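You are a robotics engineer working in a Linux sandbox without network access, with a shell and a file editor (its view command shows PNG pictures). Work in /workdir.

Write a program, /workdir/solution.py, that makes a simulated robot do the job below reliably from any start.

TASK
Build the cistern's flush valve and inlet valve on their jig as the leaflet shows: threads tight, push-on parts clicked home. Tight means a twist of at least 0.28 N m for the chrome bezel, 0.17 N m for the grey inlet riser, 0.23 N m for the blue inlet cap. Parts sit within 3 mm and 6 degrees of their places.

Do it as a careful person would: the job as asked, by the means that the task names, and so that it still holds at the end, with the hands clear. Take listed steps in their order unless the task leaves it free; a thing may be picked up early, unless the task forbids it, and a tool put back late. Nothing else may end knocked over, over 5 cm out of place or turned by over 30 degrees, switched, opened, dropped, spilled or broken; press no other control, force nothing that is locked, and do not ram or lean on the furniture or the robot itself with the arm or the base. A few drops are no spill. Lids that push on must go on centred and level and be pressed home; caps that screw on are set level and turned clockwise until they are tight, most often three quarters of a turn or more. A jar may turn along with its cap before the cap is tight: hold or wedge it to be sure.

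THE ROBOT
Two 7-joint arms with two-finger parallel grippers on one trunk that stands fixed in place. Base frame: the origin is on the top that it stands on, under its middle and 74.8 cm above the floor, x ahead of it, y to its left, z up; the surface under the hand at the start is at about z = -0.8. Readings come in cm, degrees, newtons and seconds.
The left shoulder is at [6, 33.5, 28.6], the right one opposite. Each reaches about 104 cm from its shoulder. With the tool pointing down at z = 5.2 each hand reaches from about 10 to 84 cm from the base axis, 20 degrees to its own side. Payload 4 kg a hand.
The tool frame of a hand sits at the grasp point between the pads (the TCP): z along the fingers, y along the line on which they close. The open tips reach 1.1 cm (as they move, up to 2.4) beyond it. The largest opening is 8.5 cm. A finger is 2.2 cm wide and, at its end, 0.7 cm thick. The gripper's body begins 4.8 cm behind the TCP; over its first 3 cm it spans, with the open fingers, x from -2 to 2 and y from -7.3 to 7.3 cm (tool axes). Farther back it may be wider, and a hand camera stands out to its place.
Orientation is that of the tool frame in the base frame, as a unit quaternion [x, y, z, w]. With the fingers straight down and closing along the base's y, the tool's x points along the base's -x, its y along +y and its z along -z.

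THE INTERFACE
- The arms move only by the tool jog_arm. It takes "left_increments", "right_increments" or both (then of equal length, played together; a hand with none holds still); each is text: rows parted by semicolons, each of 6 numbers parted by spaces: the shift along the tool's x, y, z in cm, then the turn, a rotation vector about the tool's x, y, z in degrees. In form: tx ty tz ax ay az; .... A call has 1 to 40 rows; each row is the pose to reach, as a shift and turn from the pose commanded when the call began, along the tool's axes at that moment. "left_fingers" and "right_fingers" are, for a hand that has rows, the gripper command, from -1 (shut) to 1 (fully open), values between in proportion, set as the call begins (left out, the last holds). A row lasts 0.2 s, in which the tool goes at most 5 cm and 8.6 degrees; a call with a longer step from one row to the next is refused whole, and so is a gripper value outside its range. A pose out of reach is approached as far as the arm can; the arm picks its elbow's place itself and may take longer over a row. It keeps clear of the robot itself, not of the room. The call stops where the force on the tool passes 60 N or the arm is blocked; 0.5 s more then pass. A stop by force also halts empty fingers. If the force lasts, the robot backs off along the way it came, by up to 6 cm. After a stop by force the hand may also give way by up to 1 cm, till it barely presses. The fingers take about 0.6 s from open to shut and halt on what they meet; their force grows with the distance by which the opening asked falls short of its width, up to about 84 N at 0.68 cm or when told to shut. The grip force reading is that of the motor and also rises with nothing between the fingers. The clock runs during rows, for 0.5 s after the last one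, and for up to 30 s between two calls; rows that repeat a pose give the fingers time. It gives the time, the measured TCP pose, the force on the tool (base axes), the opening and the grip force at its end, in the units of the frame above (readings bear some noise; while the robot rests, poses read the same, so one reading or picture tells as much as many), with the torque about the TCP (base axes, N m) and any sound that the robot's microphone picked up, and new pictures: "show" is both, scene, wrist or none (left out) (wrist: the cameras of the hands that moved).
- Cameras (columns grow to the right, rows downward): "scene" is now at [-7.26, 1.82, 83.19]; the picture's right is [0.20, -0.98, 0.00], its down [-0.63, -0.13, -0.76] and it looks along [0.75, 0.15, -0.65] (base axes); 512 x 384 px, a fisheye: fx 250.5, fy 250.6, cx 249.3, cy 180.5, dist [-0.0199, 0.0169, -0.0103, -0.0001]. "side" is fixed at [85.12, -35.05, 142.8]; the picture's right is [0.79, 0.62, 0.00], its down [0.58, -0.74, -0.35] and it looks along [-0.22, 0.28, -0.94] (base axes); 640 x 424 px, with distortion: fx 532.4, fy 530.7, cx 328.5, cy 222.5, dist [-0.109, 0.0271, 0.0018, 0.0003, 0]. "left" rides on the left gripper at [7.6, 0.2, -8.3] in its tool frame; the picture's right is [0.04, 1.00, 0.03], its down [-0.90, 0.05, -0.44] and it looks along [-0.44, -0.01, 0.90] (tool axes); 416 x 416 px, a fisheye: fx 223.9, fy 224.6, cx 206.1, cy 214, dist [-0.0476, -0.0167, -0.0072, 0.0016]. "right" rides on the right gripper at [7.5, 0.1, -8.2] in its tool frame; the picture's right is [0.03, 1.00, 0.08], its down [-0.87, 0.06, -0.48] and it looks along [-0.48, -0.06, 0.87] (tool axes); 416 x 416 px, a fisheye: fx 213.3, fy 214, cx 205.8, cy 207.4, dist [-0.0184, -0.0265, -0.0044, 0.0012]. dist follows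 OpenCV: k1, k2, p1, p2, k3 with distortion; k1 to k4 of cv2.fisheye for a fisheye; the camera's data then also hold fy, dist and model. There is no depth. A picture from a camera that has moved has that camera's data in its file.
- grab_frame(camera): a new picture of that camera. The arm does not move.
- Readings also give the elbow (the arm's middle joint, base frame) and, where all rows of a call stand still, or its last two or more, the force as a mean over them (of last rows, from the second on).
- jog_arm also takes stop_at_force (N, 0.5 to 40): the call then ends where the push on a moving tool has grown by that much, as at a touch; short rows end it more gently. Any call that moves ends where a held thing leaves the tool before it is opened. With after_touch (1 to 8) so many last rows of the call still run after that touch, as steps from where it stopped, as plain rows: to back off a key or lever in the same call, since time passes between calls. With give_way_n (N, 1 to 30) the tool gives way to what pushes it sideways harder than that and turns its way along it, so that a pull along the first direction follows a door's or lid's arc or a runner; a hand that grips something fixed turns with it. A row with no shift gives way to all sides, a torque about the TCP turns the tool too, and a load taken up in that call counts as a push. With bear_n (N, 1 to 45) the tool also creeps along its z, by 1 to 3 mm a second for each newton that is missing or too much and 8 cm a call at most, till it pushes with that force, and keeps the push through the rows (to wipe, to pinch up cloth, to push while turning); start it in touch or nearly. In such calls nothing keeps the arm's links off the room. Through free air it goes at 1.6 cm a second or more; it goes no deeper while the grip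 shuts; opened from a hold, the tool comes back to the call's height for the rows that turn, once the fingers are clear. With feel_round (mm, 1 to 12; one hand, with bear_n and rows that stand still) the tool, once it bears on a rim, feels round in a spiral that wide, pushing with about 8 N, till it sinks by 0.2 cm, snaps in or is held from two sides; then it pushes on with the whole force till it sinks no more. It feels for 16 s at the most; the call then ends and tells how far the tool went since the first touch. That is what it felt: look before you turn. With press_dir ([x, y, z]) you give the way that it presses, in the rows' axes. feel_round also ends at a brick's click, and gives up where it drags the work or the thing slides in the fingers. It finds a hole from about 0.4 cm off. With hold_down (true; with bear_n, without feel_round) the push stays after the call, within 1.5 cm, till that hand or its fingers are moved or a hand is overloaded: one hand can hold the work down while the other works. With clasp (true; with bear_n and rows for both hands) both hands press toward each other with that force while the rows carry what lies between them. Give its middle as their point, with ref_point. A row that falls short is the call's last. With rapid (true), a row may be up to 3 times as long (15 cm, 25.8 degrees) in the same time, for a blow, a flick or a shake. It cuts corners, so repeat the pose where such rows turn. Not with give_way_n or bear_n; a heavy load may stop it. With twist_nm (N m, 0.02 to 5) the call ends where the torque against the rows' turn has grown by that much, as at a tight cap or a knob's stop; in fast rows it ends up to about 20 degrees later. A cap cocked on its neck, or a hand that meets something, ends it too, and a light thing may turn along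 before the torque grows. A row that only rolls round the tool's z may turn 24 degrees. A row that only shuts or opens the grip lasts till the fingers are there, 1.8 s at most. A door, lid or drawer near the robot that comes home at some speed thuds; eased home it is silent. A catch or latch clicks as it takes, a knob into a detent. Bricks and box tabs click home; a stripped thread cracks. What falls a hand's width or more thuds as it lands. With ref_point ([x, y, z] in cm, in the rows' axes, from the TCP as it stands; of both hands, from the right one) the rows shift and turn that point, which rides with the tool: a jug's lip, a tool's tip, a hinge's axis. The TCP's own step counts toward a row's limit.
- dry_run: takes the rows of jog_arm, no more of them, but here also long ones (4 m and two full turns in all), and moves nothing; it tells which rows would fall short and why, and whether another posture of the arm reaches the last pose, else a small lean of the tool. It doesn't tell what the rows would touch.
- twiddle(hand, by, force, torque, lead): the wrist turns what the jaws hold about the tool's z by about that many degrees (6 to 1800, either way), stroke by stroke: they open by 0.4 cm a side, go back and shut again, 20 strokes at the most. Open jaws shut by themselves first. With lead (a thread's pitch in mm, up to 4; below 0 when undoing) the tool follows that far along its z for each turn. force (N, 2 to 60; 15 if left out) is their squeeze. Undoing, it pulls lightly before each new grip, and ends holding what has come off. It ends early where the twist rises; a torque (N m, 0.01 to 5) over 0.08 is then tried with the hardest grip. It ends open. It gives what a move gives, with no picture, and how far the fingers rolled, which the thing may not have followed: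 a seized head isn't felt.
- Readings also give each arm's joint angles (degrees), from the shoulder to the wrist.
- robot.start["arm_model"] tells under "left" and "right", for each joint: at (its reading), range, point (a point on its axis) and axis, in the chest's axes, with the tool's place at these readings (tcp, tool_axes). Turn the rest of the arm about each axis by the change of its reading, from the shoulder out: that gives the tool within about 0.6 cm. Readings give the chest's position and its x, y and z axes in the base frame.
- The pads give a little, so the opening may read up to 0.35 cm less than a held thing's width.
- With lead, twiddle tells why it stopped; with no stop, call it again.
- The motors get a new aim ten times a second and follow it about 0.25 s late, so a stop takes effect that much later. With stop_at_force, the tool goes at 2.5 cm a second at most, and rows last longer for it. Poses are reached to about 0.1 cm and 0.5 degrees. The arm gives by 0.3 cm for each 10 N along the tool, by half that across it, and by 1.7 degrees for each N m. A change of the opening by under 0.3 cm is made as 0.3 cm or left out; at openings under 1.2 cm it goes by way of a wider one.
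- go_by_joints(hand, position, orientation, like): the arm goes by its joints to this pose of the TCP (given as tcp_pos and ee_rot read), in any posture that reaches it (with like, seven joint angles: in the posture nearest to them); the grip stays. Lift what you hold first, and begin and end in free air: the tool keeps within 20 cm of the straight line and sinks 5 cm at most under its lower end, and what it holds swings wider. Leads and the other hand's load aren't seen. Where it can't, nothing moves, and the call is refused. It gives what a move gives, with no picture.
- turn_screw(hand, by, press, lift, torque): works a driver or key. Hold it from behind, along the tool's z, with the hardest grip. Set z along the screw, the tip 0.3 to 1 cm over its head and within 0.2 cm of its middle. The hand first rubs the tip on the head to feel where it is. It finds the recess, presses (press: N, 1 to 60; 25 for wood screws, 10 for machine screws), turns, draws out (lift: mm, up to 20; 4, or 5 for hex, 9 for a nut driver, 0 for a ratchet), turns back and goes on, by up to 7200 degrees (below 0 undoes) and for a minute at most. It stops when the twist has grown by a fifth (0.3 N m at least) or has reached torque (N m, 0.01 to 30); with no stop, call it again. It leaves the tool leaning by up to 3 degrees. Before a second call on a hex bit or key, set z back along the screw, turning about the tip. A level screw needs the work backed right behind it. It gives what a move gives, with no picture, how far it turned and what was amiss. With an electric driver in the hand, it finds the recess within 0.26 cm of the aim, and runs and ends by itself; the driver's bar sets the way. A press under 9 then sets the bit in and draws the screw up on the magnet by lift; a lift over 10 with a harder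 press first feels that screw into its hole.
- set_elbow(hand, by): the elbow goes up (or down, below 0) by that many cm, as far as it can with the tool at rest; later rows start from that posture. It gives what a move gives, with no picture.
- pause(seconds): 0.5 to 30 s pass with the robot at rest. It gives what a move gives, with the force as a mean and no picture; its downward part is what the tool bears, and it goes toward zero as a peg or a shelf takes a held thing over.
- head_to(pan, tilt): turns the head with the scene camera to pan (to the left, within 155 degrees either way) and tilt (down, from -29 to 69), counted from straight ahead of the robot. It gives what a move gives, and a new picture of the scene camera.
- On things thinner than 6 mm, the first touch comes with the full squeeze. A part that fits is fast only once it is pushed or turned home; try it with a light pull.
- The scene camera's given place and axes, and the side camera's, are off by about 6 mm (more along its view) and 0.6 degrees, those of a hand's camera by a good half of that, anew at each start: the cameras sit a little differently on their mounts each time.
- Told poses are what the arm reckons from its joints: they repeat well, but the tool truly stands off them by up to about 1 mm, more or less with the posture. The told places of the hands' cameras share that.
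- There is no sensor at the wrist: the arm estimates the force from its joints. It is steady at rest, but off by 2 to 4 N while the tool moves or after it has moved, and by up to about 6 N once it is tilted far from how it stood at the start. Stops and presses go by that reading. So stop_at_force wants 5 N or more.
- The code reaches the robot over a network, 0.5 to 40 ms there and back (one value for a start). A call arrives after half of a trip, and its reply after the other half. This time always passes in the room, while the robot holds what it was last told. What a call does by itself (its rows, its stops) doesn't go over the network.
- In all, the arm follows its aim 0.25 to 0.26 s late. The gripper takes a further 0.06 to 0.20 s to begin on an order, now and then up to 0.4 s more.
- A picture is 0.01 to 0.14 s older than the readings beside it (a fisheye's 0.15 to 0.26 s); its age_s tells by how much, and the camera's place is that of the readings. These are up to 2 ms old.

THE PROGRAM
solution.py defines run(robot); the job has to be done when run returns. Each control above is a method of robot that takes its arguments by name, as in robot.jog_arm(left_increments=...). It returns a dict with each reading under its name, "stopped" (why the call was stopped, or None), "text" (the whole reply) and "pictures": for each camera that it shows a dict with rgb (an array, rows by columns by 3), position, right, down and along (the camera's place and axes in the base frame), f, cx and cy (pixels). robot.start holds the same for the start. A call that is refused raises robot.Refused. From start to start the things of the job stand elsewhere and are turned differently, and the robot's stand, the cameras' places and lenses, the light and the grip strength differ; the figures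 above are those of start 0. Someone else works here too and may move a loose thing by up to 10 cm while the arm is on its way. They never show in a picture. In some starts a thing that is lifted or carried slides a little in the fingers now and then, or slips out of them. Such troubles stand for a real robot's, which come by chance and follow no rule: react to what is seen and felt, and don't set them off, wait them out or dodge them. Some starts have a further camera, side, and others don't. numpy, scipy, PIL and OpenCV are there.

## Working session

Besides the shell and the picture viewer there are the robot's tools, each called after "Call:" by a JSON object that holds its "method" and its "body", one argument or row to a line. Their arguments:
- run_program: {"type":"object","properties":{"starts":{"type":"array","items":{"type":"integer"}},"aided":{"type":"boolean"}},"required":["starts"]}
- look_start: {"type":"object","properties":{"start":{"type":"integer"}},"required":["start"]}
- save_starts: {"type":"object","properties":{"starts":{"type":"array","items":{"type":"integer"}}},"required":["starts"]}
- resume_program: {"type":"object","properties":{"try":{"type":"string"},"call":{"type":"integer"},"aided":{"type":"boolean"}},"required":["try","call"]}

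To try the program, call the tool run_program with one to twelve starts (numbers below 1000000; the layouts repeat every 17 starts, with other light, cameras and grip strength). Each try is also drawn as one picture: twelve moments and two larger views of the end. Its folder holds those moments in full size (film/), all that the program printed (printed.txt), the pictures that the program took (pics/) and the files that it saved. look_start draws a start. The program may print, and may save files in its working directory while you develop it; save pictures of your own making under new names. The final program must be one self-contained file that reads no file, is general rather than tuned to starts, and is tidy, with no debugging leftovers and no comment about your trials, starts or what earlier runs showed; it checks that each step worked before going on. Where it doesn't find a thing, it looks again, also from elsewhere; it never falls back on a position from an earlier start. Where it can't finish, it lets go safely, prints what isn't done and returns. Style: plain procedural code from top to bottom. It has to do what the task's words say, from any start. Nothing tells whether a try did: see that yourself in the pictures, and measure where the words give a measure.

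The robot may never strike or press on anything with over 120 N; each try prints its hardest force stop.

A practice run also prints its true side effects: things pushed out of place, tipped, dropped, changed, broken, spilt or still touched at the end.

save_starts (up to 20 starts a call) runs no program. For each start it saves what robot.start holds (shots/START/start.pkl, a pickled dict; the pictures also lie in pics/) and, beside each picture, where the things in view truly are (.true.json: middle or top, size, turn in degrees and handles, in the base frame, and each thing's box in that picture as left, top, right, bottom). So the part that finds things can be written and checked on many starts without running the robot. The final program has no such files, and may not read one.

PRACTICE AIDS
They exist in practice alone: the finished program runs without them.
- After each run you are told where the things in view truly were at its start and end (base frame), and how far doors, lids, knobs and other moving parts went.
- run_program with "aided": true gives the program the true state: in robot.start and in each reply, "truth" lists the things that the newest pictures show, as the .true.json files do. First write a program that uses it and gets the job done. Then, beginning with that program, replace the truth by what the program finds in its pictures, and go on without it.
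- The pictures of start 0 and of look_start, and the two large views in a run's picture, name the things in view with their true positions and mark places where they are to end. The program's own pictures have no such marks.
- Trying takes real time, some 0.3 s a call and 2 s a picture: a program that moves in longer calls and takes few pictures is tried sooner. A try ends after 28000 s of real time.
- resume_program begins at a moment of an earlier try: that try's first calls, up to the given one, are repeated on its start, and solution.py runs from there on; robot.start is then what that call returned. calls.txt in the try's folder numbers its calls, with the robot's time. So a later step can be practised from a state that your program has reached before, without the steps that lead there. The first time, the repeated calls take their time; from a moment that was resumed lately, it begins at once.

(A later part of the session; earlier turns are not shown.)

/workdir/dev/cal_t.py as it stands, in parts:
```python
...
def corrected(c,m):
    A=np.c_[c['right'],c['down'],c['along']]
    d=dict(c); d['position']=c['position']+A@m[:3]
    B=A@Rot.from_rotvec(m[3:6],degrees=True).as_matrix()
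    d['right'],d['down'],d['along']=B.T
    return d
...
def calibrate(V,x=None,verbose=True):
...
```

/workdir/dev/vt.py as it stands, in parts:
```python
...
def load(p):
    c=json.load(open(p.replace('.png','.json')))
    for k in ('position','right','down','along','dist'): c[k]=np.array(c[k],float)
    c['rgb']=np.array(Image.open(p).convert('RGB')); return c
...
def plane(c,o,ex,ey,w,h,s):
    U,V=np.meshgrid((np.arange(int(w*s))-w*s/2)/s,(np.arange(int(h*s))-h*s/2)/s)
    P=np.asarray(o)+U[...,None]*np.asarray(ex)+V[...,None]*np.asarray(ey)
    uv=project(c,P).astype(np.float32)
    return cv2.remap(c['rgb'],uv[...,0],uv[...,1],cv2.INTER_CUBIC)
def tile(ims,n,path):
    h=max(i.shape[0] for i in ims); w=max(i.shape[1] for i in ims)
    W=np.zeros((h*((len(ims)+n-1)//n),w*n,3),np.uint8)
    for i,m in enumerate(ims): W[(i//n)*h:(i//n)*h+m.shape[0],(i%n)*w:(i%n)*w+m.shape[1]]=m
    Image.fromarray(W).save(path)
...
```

Call:
{"method": "run_program", "body": {
  "starts": [2,3,4,6,9,10,11,12,13,15,16,17],
  "aided": true
}}

```text
start 2: the program ran to its end; ended at 82 s after 41 calls; force stops 0; side effects: none; picture: runs/007_start2/film.png
truly, at the start (base frame, cm): black base gasket middle [56.8, 12.3, -0.2]; red flush seal middle [72.2, 18.2, -0.2]; white overflow tube middle [40.6, -8.2, 4.6], turned -113.0 degrees; blue float middle [76.2, -16.0, 1.2], turned 132.0 degrees; green centre button middle [45.6, 0.4, 2.7], turned -165.0 degrees; black float cup middle [57.4, -11.6, 1.4], turned -170.0 degrees; yellow inlet filter middle [35.8, 3.3, 1.0], turned -97.0 degrees; orange diaphragm middle [30.3, -3.1, -0.1], turned 90.0 degrees; grey valve seat middle [45.8, 13.9, 1.6], turned 9.0 degrees; white valve tower middle [73.0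, 27.0, 2.3], turned 148.0 degrees; chrome bezel middle [85.0, -3.2, 0.5], turned -59.0 degrees; teal ring button middle [34.4, 22.4, 0.2], turned -13.0 degrees; grey inlet riser middle [27.4, -13.5, 7.9], turned -176.0 degrees; blue inlet cap middle [18.1, 20.4, 1.0], turned -69.0 degrees; leaflet middle [42.8, -30.9, 12.7], turned -176.0 degrees
truly, at the end (base frame, cm): black base gasket middle [56.8, 12.3, -0.2]; red flush seal middle [72.2, 18.2, -0.2]; white overflow tube middle [40.6, -8.2, 4.6], turned -113.0 degrees; blue float middle [76.2, -16.0, 1.2], turned 132.0 degrees; green centre button middle [45.6, 0.4, 2.7], turned -165.0 degrees; black float cup middle [57.4, -11.6, 1.4], turned -170.0 degrees; yellow inlet filter middle [35.8, 3.3, 1.0], turned -97.0 degrees; orange diaphragm middle [30.3, -3.1, -0.1], turned 90.0 degrees; grey valve seat middle [45.8, 13.9, 1.6], turned 9.0 degrees; white valve tower middle [73.0, 27.0, 2.3], turned 148.0 degrees; chrome bezel middle [85.0, -3.2, 0.5], turned -59.0 degrees; teal ring button middle [34.4, 22.4, 0.2], turned -13.0 degrees; grey inlet riser middle [27.4, -13.5, 7.9], turned -176.0 degrees; blue inlet cap middle [18.1, 20.4, 1.0], turned -69.0 degrees; leaflet middle [42.8, -30.9, 12.7], turned -176.0 degrees

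start 3: the program ran to its end; ended at 84 s after 42 calls; force stops 0; side effects: none; picture: runs/007_start3/film.png
truly, at the start (base frame, cm): black base gasket middle [17.8, -11.6, 0.1]; red flush seal middle [45.9, -4.0, 0.1]; white overflow tube middle [25.3, -14.4, 4.8], turned -117.0 degrees; blue float middle [58.7, 18.3, 1.5], turned 134.0 degrees; green centre button middle [30.0, -9.8, 2.9], turned 168.0 degrees; black float cup middle [23.6, 31.7, 1.7], turned -77.0 degrees; yellow inlet filter middle [53.5, -32.0, 1.3], turned -53.0 degrees; orange diaphragm middle [23.0, -16.4, 0.1], turned 75.0 degrees; grey valve seat middle [20.0, -1.5, 1.9], turned -162.0 degrees; white valve tower middle [43.0, 37.1, 2.6], turned -46.0 degrees; chrome bezel middle [25.2, 4.9, 0.8], turned -18.0 degrees; teal ring button middle [13.2, 8.8, 0.4], turned 30.0 degrees; grey inlet riser middle [44.3, -29.3, 8.2], turned -90.0 degrees; blue inlet cap middle [47.1, -45.8, 1.3], turned 73.0 degrees; leaflet middle [59.7, -7.6, 12.2], turned -95.0 degrees
truly, at the end (base frame, cm): black base gasket middle [17.8, -11.6, 0.1]; red flush seal middle [45.9, -4.0, 0.1]; white overflow tube middle [25.3, -14.4, 4.8], turned -117.0 degrees; blue float middle [58.7, 18.3, 1.5], turned 134.0 degrees; green centre button middle [30.0, -9.8, 2.9], turned 168.0 degrees; black float cup middle [23.6, 31.7, 1.7], turned -77.0 degrees; yellow inlet filter middle [53.5, -32.0, 1.3], turned -53.0 degrees; orange diaphragm middle [23.0, -16.4, 0.1], turned 75.0 degrees; grey valve seat middle [20.0, -1.5, 1.9], turned -162.0 degrees; white valve tower middle [43.0, 37.1, 2.6], turned -46.0 degrees; chrome bezel middle [25.2, 4.9, 0.8], turned -18.0 degrees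; teal ring button middle [13.2, 8.8, 0.4], turned 30.0 degrees; grey inlet riser middle [44.3, -29.3, 8.2], turned -90.0 degrees; blue inlet cap middle [47.1, -45.8, 1.3], turned 73.0 degrees; leaflet middle [59.7, -7.6, 12.2], turned -95.0 degrees

start 4: the program ran to its end; ended at 83 s after 42 calls; force stops 0; side effects: none; picture: runs/007_start4/film.png
truly, at the start (base frame, cm): black base gasket middle [41.1, -25.6, 0.1]; red flush seal middle [55.8, -18.9, 0.1]; white overflow tube middle [47.7, -24.5, 4.8], turned 7.0 degrees; blue float middle [66.6, 3.0, 1.5], turned -180.0 degrees; green centre button middle [58.4, -8.3, 2.2], turned -15.0 degrees; black float cup middle [23.8, -1.4, 1.7], turned -108.0 degrees; yellow inlet filter middle [30.4, -7.2, 1.3], turned -89.0 degrees; orange diaphragm middle [20.0, -28.6, 0.1], turned 151.0 degrees; grey valve seat middle [69.1, -11.4, 1.9], turned 135.0 degrees; white valve tower middle [48.0, -1.0, 2.6], turned 73.0 degrees; chrome bezel middle [88.3, -21.1, 0.8], turned 37.0 degrees; teal ring button middle [33.8, 3.2, 0.4], turned -177.0 degrees; grey inlet riser middle [19.0, -16.7, 8.2], turned 167.0 degrees; blue inlet cap middle [16.1, -5.4, 1.3], turned 72.0 degrees; leaflet middle [45.0, -41.4, 12.6], turned 168.0 degrees
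truly, at the end (base frame, cm): black base gasket middle [41.1, -25.6, 0.1]; red flush seal middle [55.8, -18.9, 0.1]; white overflow tube middle [47.7, -24.5, 4.8], turned 7.0 degrees; blue float middle [66.6, 3.0, 1.5], turned -180.0 degrees; green centre button middle [58.4, -8.3, 2.2], turned -15.0 degrees; black float cup middle [23.8, -1.4, 1.7], turned -108.0 degrees; yellow inlet filter middle [30.4, -7.2, 1.3], turned -89.0 degrees; orange diaphragm middle [20.0, -28.6, 0.1], turned 151.0 degrees; grey valve seat middle [69.1, -11.4, 1.9], turned 135.0 degrees; white valve tower middle [48.0, -1.0, 2.6], turned 73.0 degrees; chrome bezel middle [88.3, -21.1, 0.8], turned 37.0 degrees; teal ring button middle [33.8, 3.2, 0.4], turned -177.0 degrees; grey inlet riser middle [19.0, -16.7, 8.2], turned 167.0 degrees; blue inlet cap middle [16.1, -5.4, 1.3], turned 72.0 degrees; leaflet middle [45.0, -41.4, 12.6], turned 168.0 degrees

start 6: the program ran to its end; ended at 84 s after 43 calls; force stops 0; side effects: none; picture: runs/007_start6/film.png
truly, at the start (base frame, cm): black base gasket middle [30.5, -24.6, 0.1]; red flush seal middle [48.7, -15.7, 0.1]; white overflow tube middle [39.6, 29.1, 4.9], turned 25.0 degrees; blue float middle [31.8, 36.6, 1.5], turned 28.0 degrees; green centre button middle [34.2, 21.0, 0.7], turned -81.0 degrees; black float cup middle [34.5, 3.6, 1.7], turned 63.0 degrees; yellow inlet filter middle [57.6, -39.3, 1.3], turned 114.0 degrees; orange diaphragm middle [16.3, 13.9, 0.1], turned 20.0 degrees; grey valve seat middle [25.3, -15.8, 1.9], turned -73.0 degrees; white valve tower middle [12.3, -7.7, 2.6], turned 125.0 degrees; chrome bezel middle [61.2, -29.2, 0.8], turned -149.0 degrees;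 teal ring button middle [20.7, 23.8, 0.4], turned 45.0 degrees; grey inlet riser middle [52.6, -28.8, 8.3], turned -75.0 degrees; blue inlet cap middle [44.4, -33.6, 1.3], turned -70.0 degrees; leaflet middle [62.6, -1.8, 12.5], turned -67.0 degrees
truly, at the end (base frame, cm): black base gasket middle [30.5, -24.6, 0.1]; red flush seal middle [48.7, -15.7, 0.1]; white overflow tube middle [39.6, 29.1, 4.9], turned 25.0 degrees; blue float middle [31.8, 36.6, 1.5], turned 28.0 degrees; green centre button middle [34.2, 21.0, 0.7], turned -81.0 degrees; black float cup middle [34.5, 3.6, 1.7], turned 63.0 degrees; yellow inlet filter middle [57.6, -39.3, 1.3], turned 114.0 degrees; orange diaphragm middle [16.3, 13.9, 0.1], turned 20.0 degrees; grey valve seat middle [25.3, -15.8, 1.9], turned -73.0 degrees; white valve tower middle [12.3, -7.7, 2.6], turned 125.0 degrees; chrome bezel middle [61.2, -29.2, 0.8], turned -149.0 degrees; teal ring button middle [20.7, 23.8, 0.4], turned 45.0 degrees; grey inlet riser middle [52.6, -28.8, 8.3], turned -75.0 degrees; blue inlet cap middle [44.4, -33.6, 1.3], turned -70.0 degrees

start 9: the program ran to its end; ended at 85 s after 43 calls; force stops 0; side effects: none; picture: runs/007_start9/film.png
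truly, at the start (base frame, cm): black base gasket middle [42.8, -1.5, -0.1]; red flush seal middle [41.7, 5.8, -0.1]; white overflow tube middle [37.3, -12.0, 5.2], turned -125.0 degrees; blue float middle [53.3, 28.8, 1.2], turned -18.0 degrees; green centre button middle [50.1, -7.8, 1.9], turned -56.0 degrees; black float cup middle [18.7, -5.2, 1.4], turned 19.0 degrees; yellow inlet filter middle [26.8, -30.3, 1.1], turned -153.0 degrees; orange diaphragm middle [21.2, -22.3, -0.1], turned -15.0 degrees; grey valve seat middle [23.4, 5.0, 1.6], turned 13.0 degrees; white valve tower middle [22.2, 30.7, 2.3], turned -128.0 degrees; chrome bezel middle [39.4, 16.2, 0.5], turned 146.0 degrees; teal ring button middle [32.2, -22.3, 0.2], turned -166.0 degrees; grey inlet riser middle [42.9, -27.8, 7.7], turned -94.0 degrees; blue inlet cap middle [25.9, -10.9, 1.1], turned -148.0 degrees; leaflet middle [63.5, -10.8, 12.2], turned -92.0 degrees
truly, at the end (base frame, cm): black base gasket middle [42.8, -1.5, -0.1]; red flush seal middle [41.7, 5.8, -0.1]; white overflow tube middle [37.3, -12.0, 5.2], turned -125.0 degrees; blue float middle [53.3, 28.8, 1.2], turned -18.0 degrees; green centre button middle [50.1, -7.8, 1.9], turned -56.0 degrees; black float cup middle [18.7, -5.2, 1.4], turned 19.0 degrees; yellow inlet filter middle [26.8, -30.3, 1.1], turned -153.0 degrees; orange diaphragm middle [21.2, -22.3, -0.1], turned -15.0 degrees; grey valve seat middle [23.4, 5.0, 1.6], turned 13.0 degrees; white valve tower middle [22.2, 30.7, 2.3], turned -128.0 degrees; chrome bezel middle [39.4, 16.2, 0.5], turned 146.0 degrees; teal ring button middle [32.2, -22.3, 0.2], turned -166.0 degrees; grey inlet riser middle [42.9, -27.8, 7.7], turned -94.0 degrees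; blue inlet cap middle [25.9, -10.9, 1.1], turned -148.0 degrees

start 10: the program ran to its end; ended at 84 s after 42 calls; force stops 0; side effects: none; picture: runs/007_start10/film.png
truly, at the start (base frame, cm): black base gasket middle [50.8, 13.3, 0.1]; red flush seal middle [74.4, -24.2, 0.1]; white overflow tube middle [73.2, -2.1, 4.6], turned -117.0 degrees; blue float middle [95.6, -5.5, 1.4], turned -162.0 degrees; green centre button middle [76.2, 20.8, 2.0], turned 68.0 degrees; black float cup middle [49.0, -15.0, 1.6], turned -62.0 degrees; yellow inlet filter middle [24.7, -19.3, 1.3], turned -84.0 degrees; orange diaphragm middle [45.4, 5.4, 0.1], turned -67.0 degrees; grey valve seat middle [32.7, 8.4, 1.8], turned 22.0 degrees; white valve tower middle [82.1, -4.6, 2.4], turned -52.0 degrees; chrome bezel middle [16.7, -26.0, 0.7], turned -96.0 degrees; teal ring button middle [61.0, -8.0, 0.4], turned 43.0 degrees; grey inlet riser middle [24.1, -13.8, 7.7], turned 180.0 degrees; blue inlet cap middle [36.6, -10.9, 1.3], turned 44.0 degrees; leaflet middle [46.2, -31.3, 13.6], turned 180.0 degrees
truly, at the end (base frame, cm): black base gasket middle [50.8, 13.3, 0.1]; red flush seal middle [74.4, -24.2, 0.1]; white overflow tube middle [73.2, -2.1, 4.6], turned -117.0 degrees; blue float middle [95.6, -5.5, 1.4], turned -162.0 degrees; green centre button middle [76.2, 20.8, 2.0], turned 68.0 degrees; black float cup middle [49.0, -15.0, 1.6], turned -62.0 degrees; yellow inlet filter middle [24.7, -19.3, 1.3], turned -84.0 degrees; orange diaphragm middle [45.4, 5.4, 0.1], turned -67.0 degrees; grey valve seat middle [32.7, 8.4, 1.8], turned 22.0 degrees; white valve tower middle [82.1, -4.6, 2.4], turned -52.0 degrees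; chrome bezel middle [16.7, -26.0, 0.7], turned -96.0 degrees; teal ring button middle [61.0, -8.0, 0.4], turned 43.0 degrees; grey inlet riser middle [24.1, -13.8, 7.7], turned 180.0 degrees; blue inlet cap middle [36.6, -10.9, 1.3], turned 44.0 degrees; leaflet middle [46.2, -31.3, 13.6], turned 180.0 degrees

start 11: the program ran to its end; ended at 83 s after 42 calls; force stops 0; side effects: none; picture: runs/007_start11/film.png
truly, at the start (base frame, cm): black base gasket middle [23.3, -0.5, 0.3]; red flush seal middle [22.0, 10.8, 0.3]; white overflow tube middle [26.2, 13.7, 5.1], turned 81.0 degrees; blue float middle [45.2, -3.6, 1.7], turned -7.0 degrees; green centre button middle [42.6, -16.7, 2.4], turned 177.0 degrees; black float cup middle [21.9, -9.5, 1.9], turned 153.0 degrees; yellow inlet filter middle [36.7, -9.0, 2.3], turned 103.0 degrees; orange diaphragm middle [36.5, -49.0, 0.3], turned 114.0 degrees; grey valve seat middle [14.8, -19.9, 2.1], turned -72.0 degrees; white valve tower middle [22.8, 28.3, 2.8], turned 42.0 degrees; chrome bezel middle [37.4, 25.5, 1.0], turned -140.0 degrees; teal ring button middle [24.3, -24.7, 0.6], turned -50.0 degrees; grey inlet riser middle [40.8, -33.0, 8.5], turned -96.0 degrees; blue inlet cap middle [29.2, -28.6, 1.5], turned 132.0 degrees; leaflet middle [60.0, -11.5, 12.3], turned -89.0 degrees
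truly, at the end (base frame, cm): black base gasket middle [23.3, -0.5, 0.3]; red flush seal middle [22.0, 10.8, 0.3]; white overflow tube middle [26.2, 13.7, 5.1], turned 81.0 degrees; blue float middle [45.2, -3.6, 1.7], turned -7.0 degrees; green centre button middle [42.6, -16.7, 2.4], turned 177.0 degrees; black float cup middle [21.9, -9.5, 1.9], turned 153.0 degrees; yellow inlet filter middle [36.7, -9.0, 2.3], turned 103.0 degrees; orange diaphragm middle [36.5, -49.0, 0.3], turned 114.0 degrees; grey valve seat middle [14.8, -19.9, 2.1], turned -72.0 degrees; white valve tower middle [22.8, 28.3, 2.8], turned 42.0 degrees; chrome bezel middle [37.4, 25.5, 1.0], turned -140.0 degrees; teal ring button middle [24.3, -24.7, 0.6], turned -50.0 degrees; grey inlet riser middle [40.8, -33.0, 8.5], turned -96.0 degrees; blue inlet cap middle [29.2, -28.6, 1.5], turned 132.0 degrees; leaflet middle [60.0, -11.5, 12.3], turned -89.0 degrees

start 12: the program ran to its end; ended at 85 s after 41 calls; force stops 0; side effects: none; picture: runs/007_start12/film.png
truly, at the start (base frame, cm): black base gasket middle [71.4, 30.7, -0.2]; red flush seal middle [98.7, 22.9, -0.2]; white overflow tube middle [52.6, 13.3, 4.3], turned -113.0 degrees; blue float middle [39.0, 9.7, 1.1], turned -65.0 degrees; green centre button middle [68.3, 4.4, 1.8], turned 21.0 degrees; black float cup middle [24.7, 4.1, 1.3], turned 148.0 degrees; yellow inlet filter middle [25.3, -3.4, 1.0], turned -122.0 degrees; orange diaphragm middle [19.5, 23.0, -0.2], turned -111.0 degrees; grey valve seat middle [59.4, 23.3, 1.5], turned -134.0 degrees; white valve tower middle [81.3, 16.2, 2.1], turned -134.0 degrees; chrome bezel middle [53.9, -4.0, 0.4], turned -52.0 degrees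; teal ring button middle [84.2, 30.7, 0.1], turned -66.0 degrees; grey inlet riser middle [28.4, -10.4, 7.5], turned -167.0 degrees; blue inlet cap middle [51.3, 25.6, 1.0], turned 60.0 degrees; leaflet middle [60.4, -21.7, 12.4], turned -166.0 degrees
truly, at the end (base frame, cm): black base gasket middle [71.4, 30.7, -0.2]; red flush seal middle [98.7, 22.9, -0.2]; white overflow tube middle [52.6, 13.3, 4.3], turned -113.0 degrees; blue float middle [39.0, 9.7, 1.1], turned -65.0 degrees; green centre button middle [68.3, 4.4, 1.8], turned 21.0 degrees; black float cup middle [24.7, 4.1, 1.3], turned 148.0 degrees; yellow inlet filter middle [25.3, -3.4, 1.0], turned -122.0 degrees; orange diaphragm middle [19.5, 23.0, -0.2], turned -111.0 degrees; grey valve seat middle [59.4, 23.3, 1.5], turned -134.0 degrees; white valve tower middle [81.3, 16.2, 2.1], turned -134.0 degrees; chrome bezel middle [53.9, -4.0, 0.4], turned -52.0 degrees; teal ring button middle [84.2, 30.7, 0.1], turned -66.0 degrees; grey inlet riser middle [28.4, -10.4, 7.5], turned -167.0 degrees; blue inlet cap middle [51.3, 25.6, 1.0], turned 60.0 degrees; leaflet middle [60.4, -21.7, 12.4], turned -166.0 degrees

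start 13: the program ran to its end; ended at 83 s after 42 calls; force stops 0; side effects: none; picture: runs/007_start13/film.png
truly, at the start (base frame, cm): black base gasket middle [57.3, 7.9, 0.0]; red flush seal middle [48.1, 0.0, 0.0]; white overflow tube middle [55.0, -21.7, 4.6], turned -41.0 degrees; blue float middle [2.2, -10.8, 1.3], turned 167.0 degrees; green centre button middle [65.9, 9.9, 2.0], turned 75.0 degrees; black float cup middle [68.6, -35.4, 1.5], turned 172.0 degrees; yellow inlet filter middle [15.8, -8.8, 0.5], turned 157.0 degrees; orange diaphragm middle [28.3, -1.8, 0.1], turned 136.0 degrees; grey valve seat middle [33.7, -22.8, 1.7], turned -102.0 degrees; white valve tower middle [44.3, -21.2, 2.4], turned 161.0 degrees; chrome bezel middle [82.6, -23.4, 0.7], turned -37.0 degrees; teal ring button middle [16.0, -4.7, 0.3], turned -73.0 degrees; grey inlet riser middle [18.8, -18.2, 7.8], turned 170.0 degrees; blue inlet cap middle [21.4, -13.7, 1.2], turned 122.0 degrees; leaflet middle [41.3, -40.9, 13.0], turned 168.0 degrees
truly, at the end (base frame, cm): black base gasket middle [57.3, 7.9, 0.0]; red flush seal middle [48.1, 0.0, 0.0]; white overflow tube middle [55.0, -21.7, 4.6], turned -41.0 degrees; blue float middle [2.2, -10.8, 1.3], turned 167.0 degrees; green centre button middle [65.9, 9.9, 2.0], turned 75.0 degrees; black float cup middle [68.6, -35.4, 1.5], turned 172.0 degrees; yellow inlet filter middle [15.8, -8.8, 0.5], turned 157.0 degrees; orange diaphragm middle [28.3, -1.8, 0.1], turned 136.0 degrees; grey valve seat middle [33.7, -22.8, 1.7], turned -102.0 degrees; white valve tower middle [44.3, -21.2, 2.4], turned 161.0 degrees; chrome bezel middle [82.6, -23.4, 0.7], turned -37.0 degrees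; teal ring button middle [16.0, -4.7, 0.3], turned -73.0 degrees; grey inlet riser middle [18.8, -18.2, 7.8], turned 170.0 degrees; blue inlet cap middle [21.4, -13.7, 1.2], turned 122.0 degrees; leaflet middle [41.3, -40.9, 13.0], turned 168.0 degrees

start 15: the program ran to its end; ended at 85 s after 42 calls; force stops 0; side effects: none; picture: runs/007_start15/film.png
truly, at the start (base frame, cm): black base gasket middle [68.0, 9.5, -0.1]; red flush seal middle [29.8, 6.9, -0.1]; white overflow tube middle [61.4, -2.0, 4.6], turned -5.0 degrees; blue float middle [32.7, -16.0, 1.3], turned -7.0 degrees; green centre button middle [65.5, 8.9, 2.7], turned 129.0 degrees; black float cup middle [50.1, 4.4, 1.5], turned -84.0 degrees; yellow inlet filter middle [36.4, -1.5, 1.9], turned 162.0 degrees; orange diaphragm middle [64.1, -7.6, -0.1], turned 95.0 degrees; grey valve seat middle [35.3, 12.5, 1.7], turned -119.0 degrees; white valve tower middle [85.4, 6.2, 2.4], turned 75.0 degrees; chrome bezel middle [51.3, -13.0, 0.6], turned -88.0 degrees; teal ring button middle [16.1, 3.7, 0.2], turned -108.0 degrees; grey inlet riser middle [20.7, -14.6, 8.0], turned 178.0 degrees; blue inlet cap middle [14.4, -24.2, 1.1], turned -25.0 degrees; leaflet middle [43.4, -31.3, 12.1], turned 180.0 degrees
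truly, at the end (base frame, cm): black base gasket middle [68.0, 9.5, -0.1]; red flush seal middle [29.8, 6.9, -0.1]; white overflow tube middle [61.4, -2.0, 4.6], turned -5.0 degrees; blue float middle [32.7, -16.0, 1.3], turned -7.0 degrees; green centre button middle [65.5, 8.9, 2.7], turned 129.0 degrees; black float cup middle [50.1, 4.4, 1.5], turned -84.0 degrees; yellow inlet filter middle [36.4, -1.5, 1.9], turned 162.0 degrees; orange diaphragm middle [64.1, -7.6, -0.1], turned 95.0 degrees; grey valve seat middle [35.3, 12.5, 1.7], turned -119.0 degrees; white valve tower middle [85.4, 6.2, 2.4], turned 75.0 degrees; chrome bezel middle [51.3, -13.0, 0.6], turned -88.0 degrees; teal ring button middle [16.1, 3.7, 0.2], turned -108.0 degrees; grey inlet riser middle [20.7, -14.6, 8.0], turned 178.0 degrees; blue inlet cap middle [14.4, -24.2, 1.1], turned -25.0 degrees; leaflet middle [43.4, -31.3, 12.1], turned 180.0 degrees

start 16: the program ran to its end; ended at 84 s after 42 calls; force stops 0; side effects: none; picture: runs/007_start16/film.png
truly, at the start (base frame, cm): black base gasket middle [10.0, -4.0, -0.2]; red flush seal middle [17.0, -13.5, -0.2]; white overflow tube middle [12.2, 17.5, 4.4], turned -32.0 degrees; blue float middle [24.3, -18.0, 1.1], turned -13.0 degrees; green centre button middle [10.8, 6.1, 1.8], turned 0.0 degrees; black float cup middle [-1.1, 17.4, 1.3], turned 90.0 degrees; yellow inlet filter middle [34.9, -25.7, 1.0], turned 53.0 degrees; orange diaphragm middle [39.2, -26.9, -0.2], turned -28.0 degrees; grey valve seat middle [51.8, -5.9, 1.5], turned 55.0 degrees; white valve tower middle [20.5, 1.9, 2.2], turned 49.0 degrees; chrome bezel middle [33.2, 5.6, 0.4], turned -72.0 degrees; teal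 ring button middle [42.3, -1.7, 0.1], turned -56.0 degrees; grey inlet riser middle [60.7, -16.2, 7.6], turned -38.0 degrees; blue inlet cap middle [31.5, -33.8, 1.0], turned 31.0 degrees; leaflet middle [64.7, 6.3, 11.9], turned -38.0 degrees
truly, at the end (base frame, cm): black base gasket middle [10.0, -4.0, -0.2]; red flush seal middle [17.0, -13.5, -0.2]; white overflow tube middle [12.2, 17.5, 4.4], turned -32.0 degrees; blue float middle [24.3, -18.0, 1.1], turned -13.0 degrees; green centre button middle [10.8, 6.1, 1.8], turned 0.0 degrees; black float cup middle [-1.1, 17.4, 1.3], turned 90.0 degrees; yellow inlet filter middle [34.9, -25.7, 1.0], turned 53.0 degrees; orange diaphragm middle [39.2, -26.9, -0.2], turned -28.0 degrees; grey valve seat middle [51.8, -5.9, 1.5], turned 55.0 degrees; white valve tower middle [20.5, 1.9, 2.2], turned 49.0 degrees; chrome bezel middle [33.2, 5.6, 0.4], turned -72.0 degrees; teal ring button middle [42.3, -1.7, 0.1], turned -56.0 degrees; grey inlet riser middle [60.7, -16.2, 7.6], turned -38.0 degrees; blue inlet cap middle [31.5, -33.8, 1.0], turned 31.0 degrees

start 17: the program ran to its end; ended at 82 s after 41 calls; force stops 0; side effects: none; picture: runs/007_start17/film.png
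truly, at the start (base frame, cm): black base gasket middle [36.0, -11.6, -0.5]; red flush seal middle [46.4, 11.6, -0.5]; white overflow tube middle [37.0, 3.8, 4.2], turned -126.0 degrees; blue float middle [20.7, -8.1, 0.9], turned 81.0 degrees; green centre button middle [61.1, 12.4, 1.6], turned 150.0 degrees; black float cup middle [69.4, 12.6, 1.1], turned -52.0 degrees; yellow inlet filter middle [62.4, -7.1, 0.8], turned 159.0 degrees; orange diaphragm middle [76.2, -6.3, -0.4], turned 134.0 degrees; grey valve seat middle [47.5, -6.6, 1.3], turned -80.0 degrees; white valve tower middle [15.6, 8.8, 2.0], turned 21.0 degrees; chrome bezel middle [96.5, 20.6, 0.2], turned 35.0 degrees; teal ring button middle [52.8, -14.4, -0.1], turned -126.0 degrees; grey inlet riser middle [79.1, 17.9, 7.5], turned 4.0 degrees; blue inlet cap middle [77.9, 4.1, 0.8], turned 86.0 degrees; leaflet middle [59.6, 33.1, 12.4], turned 10.0 degrees
truly, at the end (base frame, cm): black base gasket middle [36.0, -11.6, -0.5]; red flush seal middle [46.4, 11.6, -0.5]; white overflow tube middle [37.0, 3.8, 4.2], turned -126.0 degrees; blue float middle [20.7, -8.1, 0.9], turned 81.0 degrees; green centre button middle [61.1, 12.4, 1.6], turned 150.0 degrees; black float cup middle [69.4, 12.6, 1.1], turned -52.0 degrees; yellow inlet filter middle [62.4, -7.1, 0.8], turned 159.0 degrees; orange diaphragm middle [76.2, -6.3, -0.4], turned 134.0 degrees; grey valve seat middle [47.5, -6.6, 1.3], turned -80.0 degrees; white valve tower middle [15.6, 8.8, 2.0], turned 21.0 degrees; chrome bezel middle [96.5, 20.6, 0.2], turned 35.0 degrees; teal ring button middle [52.8, -14.4, -0.1], turned -126.0 degrees; grey inlet riser middle [79.1, 17.9, 7.5], turned 4.0 degrees; blue inlet cap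 middle [77.9, 4.1, 0.8], turned 86.0 degrees
```

```bash
cd /workdir; ls runs
```

```text
002_start1
003_start1
005_start1
006_start0
007_start10
007_start11
007_start12
007_start13
007_start15
007_start16
007_start17
007_start2
007_start3
007_start4
007_start6
007_start9
```

```bash
cd /workdir && cat > /tmp/a.py <<'E'
import sys; sys.path.insert(0,'/workdir/dev')
from cal_t import *
ims=[]; C={}
for run in ['007_start%d/'%i for i in (2,3,4,6,9,10,11,12,13,15,16,17)]:
    V=[dict(pickle.load(open(f,'rb'))) for f in sorted(glob.glob('runs/'+run+'v*.pkl'))]
    cal={h:calibrate([c for c in V if c['hand']==h],verbose=False) for h in('left','right')}
    z=[t for t in V[0]['truth'] if 'tower' in t['name']][0]['foot_top_z'][0]
    print(run,z,np.round(cal['left'],2),np.round(cal['right'],2)); C[run]=cal
    R=np.array([plane(corrected(c,cal[c['hand']]),[50,0,z],[0,-1,0],[-1,0,0],140,140,3.4) for c in V]).astype(float)
    R[R.max(-1)<28]=np.nan
    ims.append(np.nan_to_num(np.nanpercentile(R,60,axis=0)).astype(np.uint8) if 0 else np.nan_to_num(np.nanmedian(R,0)).astype(np.uint8))
pickle.dump(C,open('dev/cal007.pkl','wb'))
tile(ims,4,'/tmp/t.png')
E
python3 /tmp/a.py 2>&1 | grep -v -i warn
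```

```text
  ims.append(np.nan_to_num(np.nanpercentile(R,60,axis=0)).astype(np.uint8) if 0 else np.nan_to_num(np.nanmedian(R,0)).astype(np.uint8))
007_start2/ -0.6 [-0.07  0.45 -0.29 -0.15  0.27  0.03 -0.57] [-0.26  0.32 -0.14 -0.08  0.4   0.24 -0.79]
007_start3/ -0.3 [ 0.01 -0.07  0.5  -0.04  0.23 -0.04 -0.36] [ 0.2   0.36 -0.1  -0.16  0.08 -0.11 -0.45]
007_start4/ -0.3 [ 0.31 -0.06  0.6   0.15 -0.17 -0.09 -1.05] [ 0.18  0.29  0.17  0.21 -0.11 -0.3  -0.48]
007_start6/ -0.3 [-0.26 -0.33  0.16 -0.16  0.19  0.02 -0.21] [ 0.12  0.19  0.39 -0.16  0.18 -0.05 -0.3 ]
007_start9/ -0.5 [ 0.09 -0.01 -0.84 -0.03  0.24 -0.61 -0.29] [-0.24  0.19 -0.24 -0.12  0.15 -0.01  0.22]
007_start10/ -0.3 [ 0.06  0.03 -0.12  0.26  0.15  0.22 -0.13] [-0.23 -0.45  0.01  0.11  0.01 -0.31 -0.56]
007_start11/ -0.1 [ 0.01  0.03 -0.62 -0.2   0.42  0.27  0.07] [-0.07 -0.23  0.24  0.02 -0.14  0.26 -0.11]
007_start12/ -0.6 [-0.02 -0.24 -0.12 -0.21  0.06 -0.19 -0.61] [-0.15 -0.06 -0.18 -0.05 -0.15 -0.03  0.05]
007_start13/ -0.4 [-0.08  0.23 -0.08 -0.04  0.1  -0.14  0.04] [ 0.05  0.08  0.01 -0.03 -0.01  0.61 -0.21]
007_start15/ -0.5 [ 0.12  0.34 -0.12  0.01  0.25 -0.28 -0.41] [-0.03 -0.15  0.15 -0.69  0.26 -0.21 -0.9 ]
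007_start16/ -0.6 [-0.5  -0.17  0.33  0.28 -0.06 -0.18 -0.86] [-0.05 -0.09  0.42  0.15  0.03  0.19 -0.68]
007_start17/ -0.8 [ 0.24  0.56 -0.14  0.29 -0.19 -0.26 -0.37] [ 0.01  0.35 -0.14  0.29 -0.1   0.01 -0.71]
```

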